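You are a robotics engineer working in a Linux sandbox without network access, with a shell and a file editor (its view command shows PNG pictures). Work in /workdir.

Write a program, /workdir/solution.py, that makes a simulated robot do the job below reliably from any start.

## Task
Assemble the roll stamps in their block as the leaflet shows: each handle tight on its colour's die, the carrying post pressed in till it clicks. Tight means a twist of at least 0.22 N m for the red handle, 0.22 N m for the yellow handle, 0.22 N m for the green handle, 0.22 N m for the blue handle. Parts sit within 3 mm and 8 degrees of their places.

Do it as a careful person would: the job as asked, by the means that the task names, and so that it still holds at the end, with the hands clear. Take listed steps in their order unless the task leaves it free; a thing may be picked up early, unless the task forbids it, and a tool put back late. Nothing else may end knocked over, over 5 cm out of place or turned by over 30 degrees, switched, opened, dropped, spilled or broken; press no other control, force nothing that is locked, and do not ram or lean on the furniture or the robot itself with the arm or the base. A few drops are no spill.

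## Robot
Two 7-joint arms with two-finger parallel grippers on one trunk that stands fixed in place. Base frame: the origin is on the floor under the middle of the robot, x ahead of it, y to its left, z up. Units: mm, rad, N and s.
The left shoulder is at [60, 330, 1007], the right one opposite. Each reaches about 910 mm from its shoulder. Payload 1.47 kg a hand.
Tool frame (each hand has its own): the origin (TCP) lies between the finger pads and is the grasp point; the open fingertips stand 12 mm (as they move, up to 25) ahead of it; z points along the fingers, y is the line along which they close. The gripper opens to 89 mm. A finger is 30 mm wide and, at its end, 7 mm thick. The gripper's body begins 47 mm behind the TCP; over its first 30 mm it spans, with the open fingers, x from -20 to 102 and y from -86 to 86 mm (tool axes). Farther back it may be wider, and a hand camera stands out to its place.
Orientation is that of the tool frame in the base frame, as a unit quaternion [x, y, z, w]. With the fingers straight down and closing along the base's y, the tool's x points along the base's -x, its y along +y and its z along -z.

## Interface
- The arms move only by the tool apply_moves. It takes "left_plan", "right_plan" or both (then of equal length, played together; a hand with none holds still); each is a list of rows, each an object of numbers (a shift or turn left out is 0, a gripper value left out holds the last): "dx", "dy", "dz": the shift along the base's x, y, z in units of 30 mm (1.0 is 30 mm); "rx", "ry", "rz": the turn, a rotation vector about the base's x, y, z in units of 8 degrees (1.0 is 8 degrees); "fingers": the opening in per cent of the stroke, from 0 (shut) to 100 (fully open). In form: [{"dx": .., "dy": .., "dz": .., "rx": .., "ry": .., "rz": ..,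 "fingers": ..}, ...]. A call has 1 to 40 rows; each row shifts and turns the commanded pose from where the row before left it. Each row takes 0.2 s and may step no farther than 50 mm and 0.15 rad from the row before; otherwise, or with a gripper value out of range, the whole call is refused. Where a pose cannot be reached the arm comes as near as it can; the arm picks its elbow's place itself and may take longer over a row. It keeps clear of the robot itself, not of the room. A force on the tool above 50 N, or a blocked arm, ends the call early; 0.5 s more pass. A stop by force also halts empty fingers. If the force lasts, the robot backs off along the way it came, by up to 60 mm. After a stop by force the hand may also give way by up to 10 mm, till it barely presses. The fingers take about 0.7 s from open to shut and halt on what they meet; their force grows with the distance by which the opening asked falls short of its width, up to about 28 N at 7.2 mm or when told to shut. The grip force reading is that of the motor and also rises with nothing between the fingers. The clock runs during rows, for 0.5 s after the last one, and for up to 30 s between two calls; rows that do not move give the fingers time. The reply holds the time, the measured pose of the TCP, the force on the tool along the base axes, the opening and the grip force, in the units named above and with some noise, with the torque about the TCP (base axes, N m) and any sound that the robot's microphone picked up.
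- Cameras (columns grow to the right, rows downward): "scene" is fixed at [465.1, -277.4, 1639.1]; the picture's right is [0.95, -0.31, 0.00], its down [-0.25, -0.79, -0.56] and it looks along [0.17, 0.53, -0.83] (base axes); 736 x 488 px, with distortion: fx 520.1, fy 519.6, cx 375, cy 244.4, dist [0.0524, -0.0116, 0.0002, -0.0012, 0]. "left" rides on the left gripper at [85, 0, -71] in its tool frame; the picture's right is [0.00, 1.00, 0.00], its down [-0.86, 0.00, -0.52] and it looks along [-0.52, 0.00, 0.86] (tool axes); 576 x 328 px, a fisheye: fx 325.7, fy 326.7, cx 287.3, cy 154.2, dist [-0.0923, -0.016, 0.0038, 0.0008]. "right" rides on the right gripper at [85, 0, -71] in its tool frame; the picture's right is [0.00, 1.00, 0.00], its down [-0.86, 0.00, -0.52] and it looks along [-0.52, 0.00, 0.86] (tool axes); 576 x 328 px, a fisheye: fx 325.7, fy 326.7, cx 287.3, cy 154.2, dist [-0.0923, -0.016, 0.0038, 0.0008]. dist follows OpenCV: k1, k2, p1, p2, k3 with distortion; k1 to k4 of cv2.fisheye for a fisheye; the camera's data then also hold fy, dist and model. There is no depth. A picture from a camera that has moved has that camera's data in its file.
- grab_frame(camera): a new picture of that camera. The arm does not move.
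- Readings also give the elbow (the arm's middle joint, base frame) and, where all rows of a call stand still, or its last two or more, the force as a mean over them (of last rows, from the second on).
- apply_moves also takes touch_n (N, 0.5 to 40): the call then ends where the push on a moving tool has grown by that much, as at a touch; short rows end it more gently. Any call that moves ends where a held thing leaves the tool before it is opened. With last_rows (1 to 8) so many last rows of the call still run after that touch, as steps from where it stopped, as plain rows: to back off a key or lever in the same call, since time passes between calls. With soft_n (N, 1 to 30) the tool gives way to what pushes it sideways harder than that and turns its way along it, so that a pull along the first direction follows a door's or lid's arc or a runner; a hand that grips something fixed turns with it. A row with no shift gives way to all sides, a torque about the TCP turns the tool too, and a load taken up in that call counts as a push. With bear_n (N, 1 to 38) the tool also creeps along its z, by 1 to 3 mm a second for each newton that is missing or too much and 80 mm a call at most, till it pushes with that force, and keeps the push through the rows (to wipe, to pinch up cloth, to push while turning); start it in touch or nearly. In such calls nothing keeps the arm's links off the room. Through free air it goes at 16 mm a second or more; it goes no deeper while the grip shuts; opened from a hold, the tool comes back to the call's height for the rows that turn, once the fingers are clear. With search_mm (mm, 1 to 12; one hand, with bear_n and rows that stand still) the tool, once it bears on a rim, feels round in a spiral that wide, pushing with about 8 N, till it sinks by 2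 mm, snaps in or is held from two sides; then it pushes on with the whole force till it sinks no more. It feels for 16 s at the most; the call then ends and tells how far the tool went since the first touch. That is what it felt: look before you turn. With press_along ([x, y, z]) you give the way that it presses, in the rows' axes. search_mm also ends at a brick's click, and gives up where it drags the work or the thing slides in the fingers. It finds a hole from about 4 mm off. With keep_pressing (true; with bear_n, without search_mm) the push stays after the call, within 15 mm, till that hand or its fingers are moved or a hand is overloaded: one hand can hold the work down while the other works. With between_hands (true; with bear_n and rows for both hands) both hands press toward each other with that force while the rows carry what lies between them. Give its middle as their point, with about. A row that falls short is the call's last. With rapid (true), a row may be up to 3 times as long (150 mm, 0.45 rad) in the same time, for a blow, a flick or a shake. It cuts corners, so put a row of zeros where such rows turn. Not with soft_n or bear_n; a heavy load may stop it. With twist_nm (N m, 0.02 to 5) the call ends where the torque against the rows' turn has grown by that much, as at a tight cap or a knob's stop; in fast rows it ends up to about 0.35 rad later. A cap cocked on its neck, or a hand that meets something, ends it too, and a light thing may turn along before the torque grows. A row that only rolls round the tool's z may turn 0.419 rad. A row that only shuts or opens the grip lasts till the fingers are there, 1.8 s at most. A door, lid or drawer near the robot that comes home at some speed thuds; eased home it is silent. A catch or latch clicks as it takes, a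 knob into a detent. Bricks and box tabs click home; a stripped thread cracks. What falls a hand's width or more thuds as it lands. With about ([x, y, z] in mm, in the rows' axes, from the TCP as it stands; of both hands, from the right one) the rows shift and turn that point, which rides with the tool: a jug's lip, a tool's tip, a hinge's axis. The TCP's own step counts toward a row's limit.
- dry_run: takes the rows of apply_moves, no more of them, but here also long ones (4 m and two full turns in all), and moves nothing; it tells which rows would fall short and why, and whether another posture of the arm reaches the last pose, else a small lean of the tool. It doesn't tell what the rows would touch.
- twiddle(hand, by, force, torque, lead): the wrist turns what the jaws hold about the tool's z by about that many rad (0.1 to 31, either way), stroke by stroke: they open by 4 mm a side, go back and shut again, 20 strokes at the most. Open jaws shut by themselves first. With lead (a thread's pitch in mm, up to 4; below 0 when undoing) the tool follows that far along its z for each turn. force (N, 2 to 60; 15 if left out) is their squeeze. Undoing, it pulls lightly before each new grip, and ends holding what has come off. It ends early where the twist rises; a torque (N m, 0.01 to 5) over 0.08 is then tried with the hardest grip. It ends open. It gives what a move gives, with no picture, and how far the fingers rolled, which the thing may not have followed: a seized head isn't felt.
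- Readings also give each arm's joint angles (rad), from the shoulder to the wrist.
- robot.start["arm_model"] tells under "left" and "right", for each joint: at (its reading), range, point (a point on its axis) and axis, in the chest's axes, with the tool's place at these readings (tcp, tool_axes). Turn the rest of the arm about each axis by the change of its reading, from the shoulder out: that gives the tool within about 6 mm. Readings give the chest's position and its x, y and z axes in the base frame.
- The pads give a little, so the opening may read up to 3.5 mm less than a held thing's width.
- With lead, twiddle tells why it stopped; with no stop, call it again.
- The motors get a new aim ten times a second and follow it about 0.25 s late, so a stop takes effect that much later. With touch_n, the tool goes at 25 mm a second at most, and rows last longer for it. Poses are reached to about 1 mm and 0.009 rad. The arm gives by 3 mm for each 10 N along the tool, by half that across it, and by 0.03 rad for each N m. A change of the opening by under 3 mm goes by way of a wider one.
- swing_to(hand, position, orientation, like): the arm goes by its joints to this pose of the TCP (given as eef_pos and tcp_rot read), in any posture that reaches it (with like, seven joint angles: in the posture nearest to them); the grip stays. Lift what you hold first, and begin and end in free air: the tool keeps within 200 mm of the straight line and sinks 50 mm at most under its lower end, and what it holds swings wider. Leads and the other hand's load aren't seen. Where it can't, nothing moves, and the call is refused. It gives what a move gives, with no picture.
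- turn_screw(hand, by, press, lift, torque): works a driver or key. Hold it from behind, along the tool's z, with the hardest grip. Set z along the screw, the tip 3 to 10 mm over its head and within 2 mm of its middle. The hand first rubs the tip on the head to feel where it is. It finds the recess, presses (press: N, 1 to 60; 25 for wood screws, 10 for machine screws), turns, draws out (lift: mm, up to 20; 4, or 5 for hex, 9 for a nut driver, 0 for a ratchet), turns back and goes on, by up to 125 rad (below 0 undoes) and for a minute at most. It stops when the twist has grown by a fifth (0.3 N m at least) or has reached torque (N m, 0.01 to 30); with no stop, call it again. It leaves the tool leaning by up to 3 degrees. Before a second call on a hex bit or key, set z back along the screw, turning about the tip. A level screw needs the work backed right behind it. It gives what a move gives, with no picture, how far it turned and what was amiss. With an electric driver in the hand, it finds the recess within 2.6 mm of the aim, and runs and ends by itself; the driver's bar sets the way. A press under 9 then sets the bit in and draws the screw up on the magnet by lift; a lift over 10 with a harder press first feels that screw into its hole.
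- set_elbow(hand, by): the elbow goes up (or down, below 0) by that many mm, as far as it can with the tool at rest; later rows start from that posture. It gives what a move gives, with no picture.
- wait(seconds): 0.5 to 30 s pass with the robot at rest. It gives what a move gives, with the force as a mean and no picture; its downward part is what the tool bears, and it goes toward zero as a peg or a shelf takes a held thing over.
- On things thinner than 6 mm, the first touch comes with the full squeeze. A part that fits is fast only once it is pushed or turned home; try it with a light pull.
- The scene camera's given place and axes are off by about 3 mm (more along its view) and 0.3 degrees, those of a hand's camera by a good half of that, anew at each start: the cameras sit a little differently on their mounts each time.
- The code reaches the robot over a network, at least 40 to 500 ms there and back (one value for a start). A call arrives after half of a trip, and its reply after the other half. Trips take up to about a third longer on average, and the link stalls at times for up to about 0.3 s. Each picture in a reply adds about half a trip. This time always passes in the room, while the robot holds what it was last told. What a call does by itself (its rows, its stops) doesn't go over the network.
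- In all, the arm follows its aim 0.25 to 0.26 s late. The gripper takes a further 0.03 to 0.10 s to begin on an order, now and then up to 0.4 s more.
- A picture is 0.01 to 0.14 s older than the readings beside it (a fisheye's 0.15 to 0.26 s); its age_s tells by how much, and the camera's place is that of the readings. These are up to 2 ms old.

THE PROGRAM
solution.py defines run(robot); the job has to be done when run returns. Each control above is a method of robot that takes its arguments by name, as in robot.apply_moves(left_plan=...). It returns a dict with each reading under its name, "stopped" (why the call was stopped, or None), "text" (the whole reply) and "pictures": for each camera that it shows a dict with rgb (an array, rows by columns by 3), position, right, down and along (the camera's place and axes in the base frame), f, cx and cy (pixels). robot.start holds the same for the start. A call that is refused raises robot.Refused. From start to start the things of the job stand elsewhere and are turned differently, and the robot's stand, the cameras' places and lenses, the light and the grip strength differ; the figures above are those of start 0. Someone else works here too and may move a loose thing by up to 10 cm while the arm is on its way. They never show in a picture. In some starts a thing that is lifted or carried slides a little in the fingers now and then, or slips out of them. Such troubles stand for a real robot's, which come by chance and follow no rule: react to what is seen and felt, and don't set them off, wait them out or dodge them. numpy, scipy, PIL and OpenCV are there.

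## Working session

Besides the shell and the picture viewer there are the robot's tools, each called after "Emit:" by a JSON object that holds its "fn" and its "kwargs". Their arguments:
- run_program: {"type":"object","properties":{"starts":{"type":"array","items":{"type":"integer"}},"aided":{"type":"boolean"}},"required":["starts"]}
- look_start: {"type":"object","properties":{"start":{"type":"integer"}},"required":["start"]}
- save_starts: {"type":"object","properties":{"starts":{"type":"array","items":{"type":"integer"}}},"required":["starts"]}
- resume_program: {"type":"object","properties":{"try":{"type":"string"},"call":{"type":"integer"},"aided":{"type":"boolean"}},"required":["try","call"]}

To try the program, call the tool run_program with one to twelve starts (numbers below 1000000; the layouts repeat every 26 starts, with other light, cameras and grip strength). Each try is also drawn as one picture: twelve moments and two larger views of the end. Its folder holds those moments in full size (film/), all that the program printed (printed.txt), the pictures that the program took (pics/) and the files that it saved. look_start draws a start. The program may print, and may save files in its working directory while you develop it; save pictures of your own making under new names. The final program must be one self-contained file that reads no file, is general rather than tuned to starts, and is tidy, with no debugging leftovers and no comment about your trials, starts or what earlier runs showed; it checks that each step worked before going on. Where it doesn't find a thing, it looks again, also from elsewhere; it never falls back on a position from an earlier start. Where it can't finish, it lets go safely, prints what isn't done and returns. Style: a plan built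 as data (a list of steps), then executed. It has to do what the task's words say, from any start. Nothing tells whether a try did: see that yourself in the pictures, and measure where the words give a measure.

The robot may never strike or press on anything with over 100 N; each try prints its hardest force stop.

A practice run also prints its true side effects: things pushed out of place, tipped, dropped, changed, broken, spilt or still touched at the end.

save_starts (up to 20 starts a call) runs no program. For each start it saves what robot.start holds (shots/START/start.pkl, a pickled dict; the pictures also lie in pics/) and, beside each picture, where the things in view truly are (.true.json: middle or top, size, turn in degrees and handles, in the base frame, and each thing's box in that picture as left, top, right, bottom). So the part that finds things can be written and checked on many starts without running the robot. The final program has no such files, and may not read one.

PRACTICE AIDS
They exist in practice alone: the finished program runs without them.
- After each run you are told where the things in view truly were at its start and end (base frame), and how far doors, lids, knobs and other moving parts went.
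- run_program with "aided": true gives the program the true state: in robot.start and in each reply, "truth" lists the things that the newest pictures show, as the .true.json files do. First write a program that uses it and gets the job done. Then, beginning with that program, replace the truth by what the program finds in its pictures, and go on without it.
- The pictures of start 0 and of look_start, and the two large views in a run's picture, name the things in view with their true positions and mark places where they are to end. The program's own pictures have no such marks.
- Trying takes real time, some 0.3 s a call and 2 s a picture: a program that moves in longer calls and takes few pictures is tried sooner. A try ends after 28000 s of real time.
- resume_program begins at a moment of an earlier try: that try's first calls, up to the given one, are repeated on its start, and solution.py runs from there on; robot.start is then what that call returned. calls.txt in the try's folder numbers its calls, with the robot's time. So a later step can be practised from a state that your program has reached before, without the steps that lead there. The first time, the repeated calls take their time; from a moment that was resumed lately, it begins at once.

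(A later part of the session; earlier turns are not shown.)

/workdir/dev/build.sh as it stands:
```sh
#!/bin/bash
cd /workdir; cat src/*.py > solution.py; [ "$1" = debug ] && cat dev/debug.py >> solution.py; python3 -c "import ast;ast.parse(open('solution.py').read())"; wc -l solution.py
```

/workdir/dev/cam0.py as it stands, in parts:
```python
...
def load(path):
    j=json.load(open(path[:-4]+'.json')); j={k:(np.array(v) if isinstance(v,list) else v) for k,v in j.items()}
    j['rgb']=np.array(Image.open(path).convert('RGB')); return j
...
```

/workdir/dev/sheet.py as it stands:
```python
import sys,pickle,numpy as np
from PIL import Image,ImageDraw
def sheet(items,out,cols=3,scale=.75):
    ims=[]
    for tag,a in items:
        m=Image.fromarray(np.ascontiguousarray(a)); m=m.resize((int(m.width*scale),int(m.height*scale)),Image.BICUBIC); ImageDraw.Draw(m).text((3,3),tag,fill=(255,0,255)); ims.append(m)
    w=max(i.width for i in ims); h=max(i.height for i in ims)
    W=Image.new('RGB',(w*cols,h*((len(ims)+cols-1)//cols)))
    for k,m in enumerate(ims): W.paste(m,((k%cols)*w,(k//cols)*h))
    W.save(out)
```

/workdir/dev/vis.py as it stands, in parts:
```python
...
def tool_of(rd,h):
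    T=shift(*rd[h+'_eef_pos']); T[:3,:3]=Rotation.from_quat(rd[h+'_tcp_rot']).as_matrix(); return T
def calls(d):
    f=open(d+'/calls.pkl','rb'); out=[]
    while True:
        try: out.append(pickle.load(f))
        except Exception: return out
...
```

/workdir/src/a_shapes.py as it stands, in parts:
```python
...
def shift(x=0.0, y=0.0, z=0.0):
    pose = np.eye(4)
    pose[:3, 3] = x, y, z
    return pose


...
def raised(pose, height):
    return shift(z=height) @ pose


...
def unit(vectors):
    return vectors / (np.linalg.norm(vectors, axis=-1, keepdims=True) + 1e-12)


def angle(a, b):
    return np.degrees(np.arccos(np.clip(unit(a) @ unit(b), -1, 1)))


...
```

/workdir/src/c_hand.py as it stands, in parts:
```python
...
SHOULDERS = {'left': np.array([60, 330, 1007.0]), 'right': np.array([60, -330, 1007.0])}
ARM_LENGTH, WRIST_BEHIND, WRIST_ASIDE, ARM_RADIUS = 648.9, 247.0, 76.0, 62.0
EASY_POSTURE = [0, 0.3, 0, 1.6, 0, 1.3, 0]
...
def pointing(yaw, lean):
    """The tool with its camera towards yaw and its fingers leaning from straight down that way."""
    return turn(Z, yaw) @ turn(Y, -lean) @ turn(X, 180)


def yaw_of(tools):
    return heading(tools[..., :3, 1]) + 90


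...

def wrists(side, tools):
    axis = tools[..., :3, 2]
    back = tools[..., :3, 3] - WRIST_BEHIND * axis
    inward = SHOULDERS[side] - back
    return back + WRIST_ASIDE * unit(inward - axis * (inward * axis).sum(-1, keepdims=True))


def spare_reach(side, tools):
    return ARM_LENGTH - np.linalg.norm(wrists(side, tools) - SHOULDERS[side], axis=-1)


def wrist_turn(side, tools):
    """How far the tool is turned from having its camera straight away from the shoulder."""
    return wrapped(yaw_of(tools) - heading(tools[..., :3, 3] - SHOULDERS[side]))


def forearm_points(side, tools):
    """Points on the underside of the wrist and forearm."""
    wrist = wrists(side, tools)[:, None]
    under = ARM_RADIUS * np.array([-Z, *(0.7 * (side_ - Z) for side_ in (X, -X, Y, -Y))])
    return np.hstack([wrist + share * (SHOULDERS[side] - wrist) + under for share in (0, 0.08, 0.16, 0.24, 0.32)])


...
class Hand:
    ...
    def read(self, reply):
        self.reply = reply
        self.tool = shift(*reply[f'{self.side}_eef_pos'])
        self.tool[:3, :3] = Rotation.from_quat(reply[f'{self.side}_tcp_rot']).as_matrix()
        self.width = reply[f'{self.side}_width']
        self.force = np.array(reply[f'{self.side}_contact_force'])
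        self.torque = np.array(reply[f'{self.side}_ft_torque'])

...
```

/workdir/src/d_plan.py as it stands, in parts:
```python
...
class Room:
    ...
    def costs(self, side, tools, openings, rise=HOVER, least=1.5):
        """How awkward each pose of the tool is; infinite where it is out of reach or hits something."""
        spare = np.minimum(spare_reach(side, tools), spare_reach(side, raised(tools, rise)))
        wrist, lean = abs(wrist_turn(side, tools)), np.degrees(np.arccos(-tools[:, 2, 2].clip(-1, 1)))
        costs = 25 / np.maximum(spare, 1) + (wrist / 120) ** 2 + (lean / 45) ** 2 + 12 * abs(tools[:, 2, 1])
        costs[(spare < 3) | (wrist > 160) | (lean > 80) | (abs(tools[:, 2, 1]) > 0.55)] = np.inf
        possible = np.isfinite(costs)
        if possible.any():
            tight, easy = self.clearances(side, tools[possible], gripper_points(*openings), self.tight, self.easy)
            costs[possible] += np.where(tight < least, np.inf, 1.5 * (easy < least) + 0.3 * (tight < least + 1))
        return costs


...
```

```bash
cd /workdir && cat src/e_find.py src/f_job.py
```

```text
# ---------------------------------------------------------------- finding things

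LIKELY = 0.5        # a score from which a pose is believed
WORK_AREA = np.array([[470, -340], [1020, 640]])

# Patches (x from, x to, y from, y to) that are white (1) or not white (-1) around a thing.
BLOCK_PATTERN = ([((-188, 188, -60, 60), -1), ((-168, 168, -43, 43), 1)]
                 + [((x - 20, x + 20, -20, 20), -1) for x, _, _ in POCKETS.values()])
LEAFLET_PATTERN = [((-25, 30, -245, 245), -1), ((0, 60, -210, 210), 1)]


def find_pattern(views, pattern, height, yaws):
    """The pose on the table at which the pattern best fits what is white at this height."""
    cell = 4.0
    xs, ys = np.arange(400, 1250, cell), np.arange(-450, 750, cell)
    points, white, looks = box(xs, ys, [height]), 0, 1e-6
    for view in views:
        seen = view.sees(points)
        u, v = np.rint(view.project(points)).clip(0, view.size - 1).astype(int).T
        white, looks = white + seen * (2.0 * view.colours['white'][v, u] - 1), looks + seen
    white = (white / looks).reshape(len(xs), len(ys)).astype(np.float32)
    around, best = span(260, cell), (-np.inf, None)
    for yaw in yaws:
        x, y, _ = carried(turn(Z, -yaw), box(around, around, [0])).T
        kernel = np.zeros(len(x), np.float32)
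        for (x0, x1, y0, y1), value in pattern:
            kernel[(x > x0) & (x < x1) & (y > y0) & (y < y1)] = value
        fit = cv2.filter2D(white, -1, kernel.reshape(len(around), -1), borderType=cv2.BORDER_CONSTANT)
        i, j = np.unravel_index(fit.argmax(), fit.shape)
        if fit[i, j] > best[0]:
            best = fit[i, j], shift(xs[i], ys[j], TABLE) @ turn(Z, yaw)
    return best[1]


def best_match(views, shape, poses, reach):
    """The score and pose of a large thing, from the view that shows the most of it."""
    view = max(views, key=lambda view: view.outline(shape, poses[0])[2].sum())
    return match(view, shape, [pose @ turn(Z, yaw) for pose in poses for yaw in span(3, 1)], reach)


def match_blob(view, part, pixel, area, floor, tilt):
    """The score and pose of the part, if it made this patch of colour while resting that way."""
    height = carried(part.resting(0, 0, floor, 0, tilt), part.shape.middle)[2]
    x, y, _ = view.ground(pixel, height)
    if not np.all((WORK_AREA[0] < (x, y)) & ((x, y) < WORK_AREA[1])):
        return 0, None
    period = 360 if tilt else 360 / (part.shape.symmetry or 360)
    poses = [part.resting(x, y, floor, yaw, tilt) for yaw in np.arange(0, period, 12 if tilt else 8)]
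    outline = view.project(carried(poses[0], part.shape.solids[0].corners)).astype(np.float32)
    if not 0.25 < area / (cv2.contourArea(cv2.convexHull(outline)) + 1) < 1.9:
        return 0, None
    return match(view, part.shape, poses, 7)


def sightings(view, kinds, block):
    """(score, shape, pose) for each patch of colour that one of these parts explains."""
    found = []
    for colour in {part.shape.colour for part in kinds}:
        for pixel, area in view.blobs(colour):
            floors = [TABLE]
            if np.all(abs(carried(inverse(block), view.ground(pixel, TABLE + BLOCK_TOP + 12))[:2]) < (178, 53)):
                floors += [TABLE + BLOCK_TOP]
            best = (0, None, None)
            for rest in range(3):
                for part, floor in product(kinds, floors):
                    if part.shape.colour == colour and rest < len(part.tilts):
                        score, pose = match_blob(view, part, pixel, area, floor, part.tilts[rest])
                        best = max(best, (score - 0.04 * bool(rest), part.shape, pose), key=lambda entry: entry[0])
                if best[0] > LIKELY + 0.15:
                    break
            if best[0] > LIKELY:
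                found.append(best)
    return found


# ---------------------------------------------------------------- the job

PARKED = {side: shift(500, 1.3 * shoulder[1], 1060) @ pointing(0, 0) for side, shoulder in SHOULDERS.items()}
SURVEY = [('right', 600, -80, 0, 32), ('right', 700, -60, 0, 55),      # hand, x, y, yaw, lean
          ('left', 600, 460, 0, 32), ('left', 700, 450, 0, 55), ('left', 660, 200, 0, 58), ('left', 600, 200, 0, 32)]
SECOND_SURVEY = [('left', 620, 90, -30, 25), ('left', 760, 260, -10, 35), ('left', 640, 350, 40, 20),
                 ('left', 780, 480, 10, 38), ('right', 770, -40, 25, 38), ('right', 620, -190, -20, 25)]
SURVEY_HEIGHT = 985.0
TRAVEL_GAP = 22.0
PITCH, THREAD_LENGTH = 1.3, 5.0
TIGHT, AIMED_TWIST = 0.22, 0.30


def note(*words):
    pass


class Job:
    def __init__(self, robot):
        self.robot = robot
        self.hands = {side: Hand(robot, side) for side in SHOULDERS}
        self.parts = {part.name: part for part in make_parts()}
        self.block = self.leaflet = self.stand = None
        self.main = None    # the hand that works at the block
        self.busy = None    # the hand that is out over the table

    # ------------------------------------------------------------ moving about

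    def solids(self, parts=None, without=None):
        things = [(BLOCK, self.block), (LEAFLET, self.leaflet), (STAND, self.stand)]
        things += [(part.shape, part.pose) for part in (self.parts.values() if parts is None else parts)
                   if part is not without]
        return [(solid, pose) for shape, pose in things if pose is not None for solid in shape.solids]

    def use(self, side):
        """The hand of that side, once the other one is out of its way."""
        if self.busy not in (None, self.hands[side]):
            self.park(self.busy)
        self.busy = self.hands[side]
        return self.busy

    def park(self, hand):
        if hand.aim[2, 3] < 950:
            self.travel(hand, PARKED[hand.side])
        hand.swing(PARKED[hand.side])
        self.busy = None

    def travel(self, hand, goal, opening=None):
        """Goes to the goal, up and over whatever stands in the way."""
        points = gripper_points(hand.width, opening or hand.width)
        if hand.part:
            points = np.vstack([points, carried(hand.hold, hand.part.shape.skin)])
        room = Room(self.solids(without=hand.part))
        way = np.array([hand.aim, *between(hand.side, hand.aim, goal, 10, 4)])
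        lack = TRAVEL_GAP - room.clearances(hand.side, way, points, room.wide)[0]
        corners = [hand.aim, goal]
        if lack.max() > 0:
            level = (way[:, 2, 3] + lack).max()
            corners[1:1] = [raised(pose, max(0, level - pose[2, 3])) for pose in corners]
        poses = [pose for start, end in zip(corners, corners[1:]) for pose in between(hand.side, start, end, 30)]
        hand.follow([*poses, goal], opening)

    def look_from(self, side, tool, blinds=()):
        hand = self.use(side)
        self.travel(hand, tool, STROKE)
        return hand.look(blinds)

    def survey_views(self, stations):
        for side, x, y, yaw, lean in stations:
            yield self.look_from(side, shift(x, y, SURVEY_HEIGHT) @ pointing(yaw, lean))

    # ------------------------------------------------------------ seeing where things are

    def get_ready(self):
        for hand in self.hands.values():
            hand.swing(PARKED[hand.side])

    def survey(self):
        """Finds the block, the leaflet and the loose parts."""
        views = list(self.survey_views(SURVEY))
        if not self.find_block(views):
            views += self.survey_views(SECOND_SURVEY)
            if not self.find_block(views):
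                raise Trouble('the block was not found')
        for view in views:
            view.blinds += self.solids([])
        leaflet = find_pattern(views, LEAFLET_PATTERN, TABLE, span(50, 2.5))
        self.leaflet = best_match(views, LEAFLET, [leaflet], 12)[1]
        self.find_parts(views, list(self.parts.values()))
        self.main = self.hands[min(SHOULDERS, key=lambda side: np.linalg.norm(self.block[:3, 3] - SHOULDERS[side]))]

    def find_block(self, views):
        rough = find_pattern(views, BLOCK_PATTERN, TABLE + BLOCK_TOP, np.arange(0, 180, 3))
        poses = [rough, rough @ turn(Z, 180)]
        if self.block is not None:
            poses = [min(poses, key=lambda pose: angle(pose[:3, 0], self.block[:3, 0]))]
        score, pose = max((best_match(views, BLOCK, [pose], 8) for pose in poses), key=lambda result: result[0])
        note('block', score, pose)
        if score > LIKELY - 0.1:
            self.move_block(pose)
        return score > LIKELY - 0.1

    def move_block(self, pose):
        for part in self.parts.values():
            if part.seated:
                part.pose = pose @ inverse(self.block) @ part.pose
        self.block = pose

    def find_parts(self, views, wanted):
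        """Gives each wanted part the pose of its best sighting, or none."""
        colours = {part.shape.colour for part in wanted}
        kinds = list({part.shape: part for part in self.parts.values() if part.shape.colour in colours}.values())
        found = []
        for view in views:
            view.blinds += [(solid, self.leaflet) for solid in LEAFLET.solids]
            found += sightings(view, kinds, self.block)
        for part in wanted:
            part.pose = None
        for score, shape, pose in sorted(found, key=lambda entry: -entry[0]):
            middle = carried(pose, shape.middle)
            taken = any(np.linalg.norm(carried(other.pose, other.shape.skin) - middle, axis=1).min() < 0.3 * np.ptp(other.shape.corners[:, 0]) + 6
                        for other in self.parts.values() if other.pose is not None)
            part = next((part for part in wanted if part.shape is shape and part.pose is None), None)
            if part and not taken:
                part.pose, part.barred = pose, set()
                note('found', part.name, score, pose)
                if shape is POST and self.stand is None and pose[2, 2] > 0.9:
                    self.stand, part.pose = pose, raised(pose, STAND_FLOOR)

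    def search(self, part, near):
        """Looks for a part from above the point near, then all over the table."""
        def views():
            room = Room(self.solids())
            for distance, yaw in [(260, 0), (330, 45)] if near is not None else []:
                tools = {side: viewpoint(room, side, near, distance, [yaw, -yaw]) for side in SHOULDERS}
                for side in sorted(tools, key=lambda side: self.hands[side] is not self.busy):
                    if tools[side] is not None:
                        yield self.look_from(side, tools[side])
                        break
            yield from self.survey_views(SURVEY[::-1] + SECOND_SURVEY)

        for view in views():
            self.find_parts([view], [part])
            if part.pose is not None:
                return
        raise Trouble(f'the {part.name} was not found')

    def calibrate_camera(self):
        """Looks at the block from several sides to learn how the working hand's camera sits."""
        room, middle = Room(self.solids()), carried(self.block, np.array([0, 0, BLOCK_TOP]))
        stations = [viewpoint(room, self.main.side, middle, distance, yaws) for distance, yaws in
                    [(210, (130, 110, 90)), (200, (70, 50)), (290, (0,)), (170, (0,)), (200, (-70, -50)), (210, (-130, -110, -90))]]
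        self.main.mount = np.eye(4)
        views = [self.look_from(self.main.side, tool) for tool in stations if tool is not None]
        block, mount = calibrate(views, best_match(views, BLOCK, [self.block], 10)[1])
        note('calibrated', len(views), [view.score(BLOCK, block) for view in views], block, mount)
        if len(views) < 3 or np.median([view.score(BLOCK, block) for view in views]) < LIKELY:
            raise Trouble('the block could not be measured')
        self.block, self.main.mount = block, mount

    def check_block(self, view):
        """Measures the block anew from a close view."""
        score, pose = match(view, BLOCK, [self.block], 3)
        note('check block', score, inverse(self.block) @ pose)
        if score < LIKELY - 0.15:
            raise Trouble('the block is not where it was')
        return pose

    def check_hold(self, hand, view):
        """Measures how the part sits in the fingers. Returns whether it has slid."""
        part, pose = hand.part, hand.tool @ hand.hold
        x, y, z = hand.tool[:3, :3].T
        moves = np.array([np.r_[x, 0, 0, 0], np.r_[z, 0, 0, 0], np.r_[0, 0, 0, y], np.r_[y, 0, 0, 0]])
        middle = carried(pose, part.shape.middle)
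        expected = view.score(part.shape, pose)
        score, seen = match(view, part.shape, [pose], 1.5, moves)
        if score < hand.clearness - 0.1:
            tipped = [twisted(pose, pitch * moves[2], middle) for pitch in span(40, 4)]
            score, seen = max((score, seen), match(view, part.shape, tipped, 24, moves, 3), key=lambda result: result[0])
        change = np.linalg.norm(carried(seen, part.shape.corners) - carried(pose, part.shape.corners), axis=1).max()
        note('hold', part.name, hand.clearness, expected, score, change, inverse(pose) @ seen)
        if score < LIKELY - 0.2:
            raise Trouble(f'the {part.name} does not show in the fingers')
        slid = change > 1.2 and score > expected + 0.07
        if slid:
            hand.hold = inverse(hand.tool) @ seen
        return slid

    # ------------------------------------------------------------ taking and putting

    def pick(self, hand, part, transfer):
        grasp = transfer.grasp
        part.pose = transfer.pick @ inverse(grasp.tool)
        self.travel(hand, raised(transfer.pick, HOVER), grasp.opening)
        self.sight(hand, part, 8)
        hand.go(raised(part.pose @ grasp.tool, 22), 15)
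        self.sight(hand, part, 4)
        hand.go(raised(part.pose @ grasp.tool, 20))
        left = hand.lower(part.pose @ grasp.tool, 6)
        if left < 2.5:
            hand.set_fingers(0)
        if left >= 2.5 or abs(hand.width - grasp.width + 1) > 3.5:
            part.barred.add((hand.side, grasp.key))
            self.release(hand, grasp.opening)
            raise Trouble(f'the fingers did not get hold of the {part.name}')
        hand.clearness, seen = match(hand.look(), part.shape, [part.pose], 4)
        hand.part, hand.hold = part, inverse(hand.tool) @ part.aligned(seen, part.pose)
        note('picked', part.name, hand.clearness, hand.width, inverse(part.pose) @ part.aligned(seen, part.pose), hand.hold)

    def sight(self, hand, part, reach):
        """Measures from close by where the part lies, just before it is taken."""
        pose, middle = part.pose, carried(part.pose, part.shape.middle)
        poses = [twisted(pose, np.r_[0, 0, 0, 0, 0, yaw], middle) for yaw in (0, -6, 6)]
        score, seen = match(hand.look(), part.shape, poses, reach)
        note('sight', part.name, score, inverse(pose) @ part.aligned(seen, pose))
        if score < LIKELY - 0.08:
            part.pose = None
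            raise Trouble(f'the {part.name} is no longer where it was seen')
        part.pose = part.aligned(seen, pose)

    def release(self, hand, opening):
        hand.set_fingers(opening)
        hand.part = None
        hand.go(raised(hand.aim, 45), 15)

    def bring_over(self, hand, place, gap):
        """Carries the held part to gap above the place; returns the tool's pose for the place."""
        part = hand.part
        room = Room(self.solids(without=part))
        for height in (gap + 20, gap, gap):
            goal = place() @ inverse(hand.hold)
            if np.isinf(room.costs(hand.side, goal[None], [hand.width, hand.width + 8], gap + 20, -3.5)[0]):
                raise Trouble(f'the {part.name} sits badly in the fingers')
            if height > gap:
                self.travel(hand, raised(goal, height))
            else:
                hand.go(raised(goal, height), 10)
            view = hand.look(self.solids([other for other in self.parts.values() if other.seated])[3:])
            if not self.check_hold(hand, view) and height == gap:
                break
        return view

    def put_down(self, hand, place):
        part = hand.part
        self.bring_over(hand, lambda: place, 8)
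        hand.lower(raised(place @ inverse(hand.hold), -4), 2.5)
        part.pose, part.barred = place, set()
        self.release(hand, hand.width + SPARE_OPENING)

    def insert(self, hand, part, place):
        """Lowers the held part into or onto its seat; it is still held afterwards."""
        for _ in range(3):
            view = self.bring_over(hand, lambda: part.aligned(self.block @ part.seat, place), part.depth + 7)
            view.blinds += [(solid, hand.tool @ hand.hold) for solid in part.shape.solids]
            place = part.aligned(self.check_block(view) @ part.seat, place)
            goal = place @ inverse(hand.hold)
            hand.go(raised(goal, part.depth + 4), 10)
            left = hand.lower(raised(goal, -2), 4) - 2
            note('lowered', part.name, left, hand.force, inverse(goal) @ hand.tool)
            slack = min(4, 0.55 * part.depth)
            if left > slack and not self.check_hold(hand, hand.look()):
                hand.follow([hand.aim] * 5, bear_n=8, search_mm=4, press_along=[0, 0, -1])
                left = hand.tool[2, 3] - goal[2, 3]
                note('searched', part.name, left, hand.reply['stopped'], inverse(goal) @ hand.tool)
            if abs(left) < slack:
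                part.pose = place
                return
            hand.go(raised(hand.aim, 10), 5)
        raise Trouble(f'the {part.name} did not go into its seat')

    def fetch(self, part):
        """Takes the part up for its seat, by way of the table where one grasp won't do."""
        for _ in range(4):
            if part.pose is None:
                self.search(part, part.last_seen)
            part.last_seen = carried(part.pose, part.shape.middle)
            transfer = plan_transfer(Room(self.solids(without=part)), part, self.block @ part.seat, self.main.side)
            note('plan', part.name, transfer.side, transfer.grasp.key, transfer.final, transfer.pick, transfer.place)
            hand = self.use(transfer.side)
            self.pick(hand, part, transfer)
            if transfer.final:
                return transfer.place
            self.put_down(hand, transfer.place)
        raise Trouble(f'the {part.name} could not be brought to the block')

    # ------------------------------------------------------------ the steps

    def place_part(self, name):
        part, hand = self.parts[name], self.main
        self.insert(hand, part, self.fetch(part))
        self.release(hand, hand.width + 12)
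        part.seated = True

    def start_handle(self, name):
        part, hand = self.parts[name], self.main
        place = self.fetch(part)
        room = Room(self.solids(without=part))
        start, length = longest_turn(room, hand.side, place, inverse(hand.hold), [hand.width, hand.width + 12])
        spare = max(0, length - 140) / 2
        self.insert(hand, part, place @ turn(Z, start - spare))
        pose = hand.aim @ hand.hold
        turns = np.arange(6, length - 2 * spare, 6)
        hand.follow([pose @ turn(Z, -yaw) @ inverse(hand.hold) for yaw in turns], bear_n=5, press_along=[0, 0, -1])
        note('started', length, hand.tool @ hand.hold, hand.force)
        hand.follow([raised(hand.aim, 2.5)] * 3)
        note('pulled', hand.force, hand.tool @ hand.hold)
        hand.follow([raised(hand.aim, -1)])
        self.release(hand, hand.width + 12)
        part.seated = True

    def tighten_handle(self, name):
        part, hand = self.parts[name], self.use(self.main.side)
        faces, opening = part.faces[0], part.faces[0].width + 11
        room, pose = Room(self.solids(without=part)), raised(part.pose, -THREAD_LENGTH / 2)
        tools = [grasp_at(faces, lean, fingertip(faces.width)) for lean in range(0, 46, 5)]
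        strokes = [(tool, *longest_turn(room, hand.side, raised(pose, -2), tool, [faces.width, opening])) for tool in tools]
        tool, start, length = max(strokes, key=lambda stroke: min(stroke[2], 200) - angle(stroke[0][:3, 2], -Z))
        note('stroke', name, angle(tool[:3, 2], -Z), start, length)

        def at(yaw, sunk=0.0):
            return raised(pose, -sunk) @ turn(Z, start - yaw) @ tool

        self.travel(hand, raised(at(0), 45), opening)
        hand.go(at(0), 10)
        turned, yaw = 0, 0
        for _ in range(45):
            hand.set_fingers(0)
            note('grip', hand.width, hand.force, hand.reply[f'{hand.side}_gripper_force'], inverse(hand.aim) @ hand.tool)
            snug = hand.follow([at(yaw, PITCH * yaw / 360) for yaw in np.arange(8, length + 1, 8)], twist_nm=0.1)
            yaw = (yaw_of(at(0)) - yaw_of(hand.tool)) % 360
            turned += yaw
            note('turned', turned, snug and snug[:30], hand.force, hand.torque)
            hand.set_fingers(opening)
            hand.follow([at(back) for back in np.linspace(yaw, 0, 2 + int(yaw / 8))])
            if snug:
                hand.set_fingers(0)
                stopped = hand.follow([at(yaw) for yaw in np.arange(2, min(length, 44), 2)], twist_nm=AIMED_TWIST)
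                yaw = (yaw_of(at(0)) - yaw_of(hand.tool)) % 360
                twist = hand.torque[2]
                note('tight', yaw, stopped, hand.force, hand.torque)
                hand.set_fingers(opening)
                if stopped or twist > TIGHT + 0.03:
                    part.pose = raised(part.pose, -THREAD_LENGTH)
                    hand.go(raised(hand.aim, 45), 15)
                    return
                hand.follow([at(back) for back in np.linspace(yaw, 0, 2 + int(yaw / 8))])
        raise Trouble(f'the {name} did not come tight')

    def press_post(self, name):
        part, hand = self.parts[name], self.main
        self.insert(hand, part, self.fetch(part))
        heard = hand.reply.get('heard')
        if not heard:
            hand.follow([hand.aim] * 12, bear_n=12, press_along=[0, 0, -1])
            heard = hand.reply.get('heard')
        note('pressed', heard, hand.force, hand.tool @ hand.hold)
        self.release(hand, hand.width + 10)
        part.seated = True

    def clear_hands(self):
        if self.busy:
            self.park(self.busy)

    def recover(self):
        """Brings the working hand into a state from which the step can be tried again."""
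        hand = self.busy
        if hand and hand.part:
            part = hand.part
            hand.go(raised(hand.aim, 25), 10)
            room = Room(self.solids(without=part))
            part.pose = hand.tool @ hand.hold
            places = [part.resting(*spot) @ alike for spot in free_spots(room, part, 5) for alike in part.alike()]
            costs = room.costs(hand.side, np.array(places) @ inverse(hand.hold), [hand.width, hand.width + SPARE_OPENING])
            self.put_down(hand, places[costs.argmin()])


PLAN = ([('get_ready',), ('survey',), ('calibrate_camera',)]
        + [('place_part', f'{colour} die') for colour in COLOURS]
        + [('place_part', f'{colour} ferrule') for colour in COLOURS]
        + [(action, f'{colour} handle') for colour in COLOURS for action in ('start_handle', 'tighten_handle')]
        + [('press_post', 'post'), ('clear_hands',)])


def run(robot):
    job = Job(robot)
    for number, (action, *arguments) in enumerate(PLAN):
        for _ in range(6):
            try:
                note('STEP', action, *arguments)
                getattr(job, action)(*arguments)
                break
            except (Trouble, robot.Refused) as trouble:
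                note('TROUBLE', trouble)
                job.recover()
        else:
            print('Not done:', '; '.join(' '.join(step) for step in PLAN[number:]))
            return
```

```bash
cd /workdir && cat dev/debug.py dev/vis.py dev/mont.py
```

```text
# ---- practice only: log to files
import pickle as _pk, time as _time, traceback as _tb
_log = open('log.txt', 'w'); _state = dict(n=0, clock=0, pics=0, job=None); _run = run; _Job = Job
def _fmt(w):
    if isinstance(w, np.ndarray) and w.shape == (4, 4):
        return '<%s|%s>' % (' '.join('%.1f' % v for v in w[:3, 3]), ' '.join('%.1f' % v for v in np.degrees(Rotation.from_matrix(w[:3, :3]).as_rotvec())))
    if isinstance(w, (np.ndarray, list, tuple)): return '[' + ' '.join(_fmt(v) for v in w) + ']'
    return '%.2f' % w if isinstance(w, (float, np.floating)) else str(w)
def note(*words):
    _log.write('%d %.0fs p%d ' % (_state['n'], _state['clock'], _state['pics']) + ' '.join(map(_fmt, words)) + '\n'); _log.flush()
class Job(_Job):
    def __init__(self, robot):
        super().__init__(robot); _state['job'] = self
class _Spy:
    def __init__(s, r): s.r = r; s.start = r.start; s.Refused = r.Refused; s.f = open('calls.pkl', 'wb'); s.last = r.start
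    def __getattr__(s, name):
        def call(**kw):
            _state['n'] += 1
            rep = getattr(s.r, name)(**kw); job = _state['job']
            if 'clock' in rep: _state['clock'] = rep['clock']
            rec = {k: v for k, v in rep.items() if k != 'pictures'}
            extra = {}
            if name == 'grab_frame':
                _state['pics'] += 1; pic = dict(list(rep['pictures'].values())[0]); pic['rgb'] = cv2.imencode('.png', np.ascontiguousarray(pic['rgb']))[1]
                h = job.hands.get(kw['camera'])
                extra = dict(pic=pic, block=job.block, leaflet=job.leaflet, parts={n: (p.pose, p.seated) for n, p in job.parts.items()})
                if h: extra.update(tool=h.tool, width=h.width, mount=h.mount, held=h.part and h.part.name, hold=h.hold, aim=h.aim)
            elif rep.get('heard') or (rep.get('stopped') and 'touch_n' not in kw and 'twist_nm' not in kw) or 'out of reach' in rep['text']:
                note('   reply', rep.get('heard'), rep.get('stopped'), 'OUT OF REACH' * ('out of reach' in rep['text']))
            _pk.dump((_state['n'], name, kw, rec, extra), s.f); s.f.flush()
            return rep
        return call
def run(robot):
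    t0 = _time.process_time()
    try: _run(_Spy(robot))
    except Exception: note('CRASH', _tb.format_exc()); print(_tb.format_exc()[-400:])
    note('END cpu', _time.process_time() - t0)
import sys,pickle,time,json,glob; sys.path.insert(0,'/workdir/dev')
from sheet import sheet
from cam0 import load
for _f in sorted(glob.glob('/workdir/src/*.py')): exec(compile(open(_f).read(),_f,'exec'))
def shape_of(n):
    c=n.split()[0]
    return BLOCK if 'block' in n else DIES[c] if n.endswith('die') else HANDLES[c] if n.endswith('handle') else FERRULE if n=='ferrule' else POST if 'post' in n else None
def draw(view,items,zoom=1,col=(255,0,255),img=None):
    im=cv2.resize((view.rgb if img is None else img).clip(0,255).astype(np.uint8),None,fx=zoom,fy=zoom,interpolation=cv2.INTER_CUBIC)
    for sh,pose in items:
        for u,v in view.project(view.outline(sh,pose)[0]): cv2.circle(im,(int(round((u+.5)*zoom-.5)),int(round((v+.5)*zoom-.5))),1 if zoom>2 else 0,col,-1)
    return im
def crop(view,sh,pose,zoom=4,r=None,size=300):
    c=view.project(carried(pose,sh.corners)); m=(c.min(0)+c.max(0))/2; r=r or np.ptp(c,axis=0).max()*.65; zoom=max(1,int(round(size/2/r)))
    im=draw(view,[(sh,pose)],zoom); a=cv2.getRectSubPix(im,(int(2*r*zoom),)*2,tuple(float(x) for x in np.round(m*zoom))); return cv2.resize(a,(size,size),interpolation=cv2.INTER_AREA)
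def masks(view):
    im=np.zeros(view.rgb.shape,np.uint8)+90
    for k,c in dict(dark=(0,0,0),white=(255,255,255),brown=(140,70,30),red=(255,0,0),yellow=(255,230,0),green=(0,200,0),blue=(0,60,255)).items(): im[view.colours[k]]=c
    return im
def tool_of(rd,h):
    T=shift(*rd[h+'_eef_pos']); T[:3,:3]=Rotation.from_quat(rd[h+'_tcp_rot']).as_matrix(); return T
def calls(d):
    f=open(d+'/calls.pkl','rb'); out=[]
    while True:
        try: out.append(pickle.load(f))
        except Exception: return out
def view_of(e,blinds=(),mount=None):
    pic=dict(e['pic']); pic['rgb']=cv2.imdecode(pic['rgb'],1)
    return View(pic,e.get('mount',np.eye(4)) if mount is None else mount,[*(finger_blinds(e['tool'],e['width']) if 'tool' in e else []),*blinds])
def fmt(w): return '<%s|%s>'%(' '.join('%.1f'%v for v in w[:3,3]),' '.join('%.1f'%v for v in np.degrees(Rotation.from_matrix(w[:3,:3]).as_rotvec())))
np.set_printoptions(suppress=True,linewidth=200)
import sys
from PIL import Image, ImageDraw
def mont(files,out,cols=2,scale=1.0,rot=False):
    ims=[Image.open(f).convert('RGB') for f in files]
    if rot: ims=[i.rotate(180) for i in ims]
    ims=[i.resize((int(i.width*scale),int(i.height*scale)),Image.BICUBIC) for i in ims]
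    w=max(i.width for i in ims); h=max(i.height for i in ims)
    W=Image.new('RGB',(w*cols,h*((len(ims)+cols-1)//cols)))
    for k,m in enumerate(ims):
        ImageDraw.Draw(m).text((3,3),files[k].split('/')[-1],fill=(255,0,255))
        W.paste(m,((k%cols)*w,(k//cols)*h))
    W.save(out)
if __name__=='__main__':
    mont(sys.argv[5:],sys.argv[1],int(sys.argv[2]),float(sys.argv[3]),bool(int(sys.argv[4])))
```

```bash
cd /workdir && cat > dev/j1.py <<'E'
exec(open('/workdir/dev/vis.py').read())
d=sys.argv[1]
for n,name,kw,rep,e in calls(d):
    if name=='grab_frame': continue
    s=kw.get('hand') or ('left' if 'left_plan' in kw else 'right')
    T=tool_of(rep,s)
    print(n,name[:5],s[0],T[:3,3].round(),'yaw %.0f lean %.0f'%(yaw_of(T),angle(T[:3,2],-Z)),np.round(rep[s+'_joint angles'],2),np.round(rep[s+'_elbow']),'%.0f'%spare_reach(s,T), rep['clock'])
E
python3 dev/j1.py runs/013_start1 | head -30; python3 -c "
import pickle;s=pickle.load(open('shots/0/start.pkl','rb'));print(s['arm_model']['right'])"
```

```text
1 swing l [ 500.  429. 1060.] yaw 0 lean 0 [-0.14 -0.1  -0.08  1.88 -0.01  1.36 -0.22] [  84.  337. 1305.] 169 3.5
2 swing r [ 500. -429. 1060.] yaw -0 lean 0 [-0.24 -0.1   0.01  1.88  0.    1.35 -0.22] [  83. -334. 1302.] 170 7.1
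3 apply r [600. -80. 984.] yaw -0 lean 32 [ 0.09  0.13  0.41  2.03 -0.58  0.56  0.91] [ 140. -300. 1292.] 210 10.6
5 apply r [700. -61. 984.] yaw 0 lean 55 [ 0.27  0.38  0.17  1.79 -1.47  0.38  1.66] [ 207. -280. 1260.] 183 12.8
7 swing r [ 500. -429. 1060.] yaw -0 lean 0 [-0.18 -0.1  -0.04  1.88 -0.    1.36 -0.22] [  83. -334. 1304.] 169 16.2
8 apply l [600. 460. 985.] yaw 0 lean 32 [-0.12 -0.03 -0.13  2.24  0.33  0.41 -0.52] [ 103.  344. 1302.] 256 18.1
10 apply l [700. 451. 985.] yaw -0 lean 55 [-0.29  0.27  0.21  1.93  1.7   0.04 -1.79] [ 186.  356. 1278.] 236 20.4
12 apply l [660. 200. 985.] yaw 0 lean 58 [ 1.29  0.45 -1.04  1.88  2.7  -0.09 -2.21] [ 146.  199. 1259.] 277 23.7
14 apply l [600. 200. 985.] yaw -0 lean 32 [ 0.36  0.33 -0.03  1.57  2.89 -0.73 -2.66] [ 197.  279. 1268.] 256 25.8
16 apply l [641. 197. 952.] yaw 32 lean 18 [ 0.29  1.1   0.2   0.39  2.71 -1.47 -2.21] [ 329.  238. 1094.] 151 46.8
17 apply l [641. 197. 952.] yaw 32 lean 18 [ 0.3   1.09  0.2   0.4   2.71 -1.47 -2.21] [ 328.  237. 1095.] 151 48.0
18 apply l [641. 197. 952.] yaw 32 lean 18 [ 0.3   1.09  0.2   0.4   2.71 -1.47 -2.21] [ 328.  237. 1095.] 151 49.2
19 apply l [641. 197. 952.] yaw 32 lean 18 [ 0.3   1.09  0.2   0.4   2.71 -1.47 -2.21] [ 328.  237. 1095.] 151 50.4
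20 apply l [641. 197. 952.] yaw 32 lean 18 [ 0.3   1.09  0.2   0.4   2.71 -1.47 -2.21] [ 327.  237. 1096.] 151 51.7
21 apply l [641. 197. 952.] yaw 32 lean 18 [ 0.3   1.09  0.2   0.4   2.71 -1.47 -2.21] [ 327.  237. 1096.] 151 52.9
{'at': [0.45937, -0.07767, 0.07313, 1.91986, 0.00593, 1.29922, -2.61084], 'range': [[-3.05433, 3.05433], [-2.02458, 2.05949], [-3.05433, 3.05433], [-0.05236, 3.15905], [-3.05433, 3.05433], [-1.65806, 3.10669], [-3.05433, 3.05433]], 'point': [[60.0, -330.0, 0.0], [60.0, -330.0, 0.0], [39.6, -340.1, 292.1], [84.7, -313.5, 296.2], [387.0, -135.6, 279.0], [387.0, -135.6, 279.0], [452.5, -97.1, 182.0]], 'axis': [[0.0, 0.0, 1.0], [-0.4434, 0.8963, 0.0], [-0.0696, -0.0344, 0.997], [-0.5076, 0.8616, -0.0057], [0.8308, 0.4877, -0.2682], [-0.5062, 0.8624, 0.0], [0.0001, 0.0, -1.0]], 'slides': [False, False, False, False, False, False, False], 'tcp': [452.5, -97.1, 32.2], 'tool_axes': [[-1.0, 0.0, -0.0001], [0.0, 1.0, 0.0], [0.0001, 0.0, -1.0]]}
```

```bash
cd /workdir && python3 - <<'E'
import re
p='src/c_hand.py'; s=open(p).read()
a=s.index('def wrists('); b=s.index('def wrist_turn(')
s=s[:a]+'''def arm_state(side, tools):
    """With the elbow up: the wrist's place, the reach that is left, and how far the tool is bent
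    down from the forearm (as a sine). Where it isn't bent down, the wrist would turn over."""
    axis = tools[..., :3, 2]
    back = tools[..., :3, 3] - WRIST_BEHIND * axis - SHOULDERS[side]
    forearm = unit(back)
    for _ in range(3):
        wrist = back - WRIST_ASIDE * unit(forearm - axis * (forearm * axis).sum(-1, keepdims=True))
        length, outward = np.linalg.norm(wrist, axis=-1, keepdims=True), unit(wrist * [1, 1, 0])
        drop = np.arccos(((FOREARM ** 2 + length ** 2 - UPPER_ARM ** 2) / (2 * FOREARM * length)).clip(-1, 1))
        pitch = np.arcsin(wrist[..., 2:] / length) - drop - np.radians(FOREARM_SKEW)
        forearm = outward * np.cos(pitch) + Z * np.sin(pitch)
    bend = (axis * (outward * np.sin(pitch) - Z * np.cos(pitch))).sum(-1)
    return wrist + SHOULDERS[side], UPPER_ARM + FOREARM - length[..., 0], bend


'''+s[b:]
s=s.replace("wrist = wrists(side, tools)[:, None]","wrist = arm_state(side, tools)[0][:, None]")
s=s.replace("ARM_LENGTH, WRIST_BEHIND, WRIST_ASIDE, ARM_RADIUS = 648.9, 247.0, 76.0, 62.0","UPPER_ARM, FOREARM, FOREARM_SKEW = 297.7, 351.2, 12.75\nWRIST_BEHIND, WRIST_ASIDE, ARM_RADIUS = 247.0, 76.0, 62.0")
open(p,'w').write(s)
p='src/d_plan.py'; s=open(p).read()
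s=s.replace("""        spare = np.minimum(spare_reach(side, tools), spare_reach(side, raised(tools, rise)))
""","""        spare, bend = np.minimum(arm_state(side, tools)[1:], arm_state(side, raised(tools, rise))[1:])
""")
s=s.replace("costs[(spare < 3) | (wrist > 160)","costs[(spare < 3) | (bend < 0.13) | (wrist > 160)")
open(p,'w').write(s)
E
cat > dev/j1.py <<'E'
exec(open('/workdir/dev/vis.py').read())
d=sys.argv[1]
for n,name,kw,rep,e in calls(d):
    if name=='grab_frame': continue
    s=kw.get('hand') or ('left' if 'left_plan' in kw else 'right')
    T=tool_of(rep,s); j=rep[s+'_joint angles']; w,sp,b=arm_state(s,T)
    print(n,name[:5],s[0],T[:3,3].round(),'yaw %.0f lean %.0f'%(yaw_of(T),angle(T[:3,2],-Z)),np.round(j,2),np.round(rep[s+'_elbow']),'%.0f bend %.2f real %.2f'%(sp,b,np.sin(j[5])*np.cos(j[4])), rep['clock'])
E
python3 dev/j1.py runs/013_start1 | head -9
cat > /tmp/a.py <<'E'
exec(open('/workdir/dev/vis.py').read())
for side,x,y,yaw in [('right',600,-80,0),('right',760,-60,0),('left',600,460,0),('left',780,450,0),('left',780,200,0),('left',740,200,0),('left',600,200,0)]:
    print(side,x,y,[ (l,round(float(arm_state(side,shift(x,y,985)@pointing(yaw,l))[1])),round(float(arm_state(side,shift(x,y,985)@pointing(yaw,l))[2]),2)) for l in (25,32,40,45,50,55)])
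E
python3 /tmp/a.py
```

```text
1 swing l [ 500.  429. 1060.] yaw 0 lean 0 [-0.14 -0.1  -0.08  1.88 -0.01  1.36 -0.22] [  84.  337. 1305.] 169 bend 0.98 real 0.98 3.5
2 swing r [ 500. -429. 1060.] yaw -0 lean 0 [-0.24 -0.1   0.01  1.88  0.    1.35 -0.22] [  83. -334. 1302.] 170 bend 0.98 real 0.98 7.1
3 apply r [600. -80. 984.] yaw -0 lean 32 [ 0.09  0.13  0.41  2.03 -0.58  0.56  0.91] [ 140. -300. 1292.] 206 bend 0.45 real 0.44 10.6
5 apply r [700. -61. 984.] yaw 0 lean 55 [ 0.27  0.38  0.17  1.79 -1.47  0.38  1.66] [ 207. -280. 1260.] 165 bend -0.00 real 0.04 12.8
7 swing r [ 500. -429. 1060.] yaw -0 lean 0 [-0.18 -0.1  -0.04  1.88 -0.    1.36 -0.22] [  83. -334. 1304.] 169 bend 0.98 real 0.98 16.2
8 apply l [600. 460. 985.] yaw 0 lean 32 [-0.12 -0.03 -0.13  2.24  0.33  0.41 -0.52] [ 103.  344. 1302.] 254 bend 0.38 real 0.38 18.1
10 apply l [700. 451. 985.] yaw -0 lean 55 [-0.29  0.27  0.21  1.93  1.7   0.04 -1.79] [ 186.  356. 1278.] 226 bend -0.18 real -0.01 20.4
12 apply l [660. 200. 985.] yaw 0 lean 58 [ 1.29  0.45 -1.04  1.88  2.7  -0.09 -2.21] [ 146.  199. 1259.] 241 bend -0.18 real 0.08 23.7
14 apply l [600. 200. 985.] yaw -0 lean 32 [ 0.36  0.33 -0.03  1.57  2.89 -0.73 -2.66] [ 197.  279. 1268.] 254 bend 0.37 real 0.64 25.8
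right 600 -80 [(25, 182, 0.6), (32, 205, 0.45), (40, 227, 0.27), (45, 237, 0.15), (50, 244, 0.05), (55, 247, -0.04)]
right 760 -60 [(25, 40, 0.78), (32, 64, 0.62), (40, 88, 0.42), (45, 101, 0.29), (50, 111, 0.17), (55, 119, 0.05)]
left 600 460 [(25, 227, 0.54), (32, 254, 0.37), (40, 283, 0.16), (45, 299, 0.02), (50, 306, -0.1), (55, 296, -0.16)]
left 780 450 [(25, 65, 0.72), (32, 92, 0.54), (40, 119, 0.32), (45, 134, 0.18), (50, 148, 0.02), (55, 159, -0.12)]
left 780 200 [(25, 63, 0.72), (32, 90, 0.55), (40, 117, 0.33), (45, 131, 0.19), (50, 146, 0.03), (55, 156, -0.11)]
left 740 200 [(25, 101, 0.66), (32, 127, 0.49), (40, 154, 0.27), (45, 170, 0.13), (50, 184, -0.03), (55, 192, -0.15)]
left 600 200 [(25, 227, 0.54), (32, 254, 0.37), (40, 283, 0.16), (45, 299, 0.02), (50, 306, -0.1), (55, 296, -0.16)]
```

```bash
cd /workdir && python3 - <<'E'
p='src/f_job.py'; s=open(p).read()
a=s.index("SURVEY = ["); b=s.index("SURVEY_HEIGHT = ")
s=s[:a]+'''SURVEY = [('right', 600, -80, 0, 32), ('right', 780, -60, 0, 42),      # hand, x, y, yaw, lean
          ('left', 600, 460, 0, 32), ('left', 790, 450, 0, 42), ('left', 790, 200, 0, 42), ('left', 610, 200, 0, 35)]
SECOND_SURVEY = [('left', 620, 90, -30, 25), ('left', 740, 260, -10, 30), ('left', 640, 350, 40, 20),
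                 ('left', 740, 500, 20, 30), ('right', 720, -40, 25, 30), ('right', 620, -190, -20, 25)]
'''+s[b:]
open(p,'w').write(s)
E
dev/build.sh debug
```

```text
1265 solution.py
```

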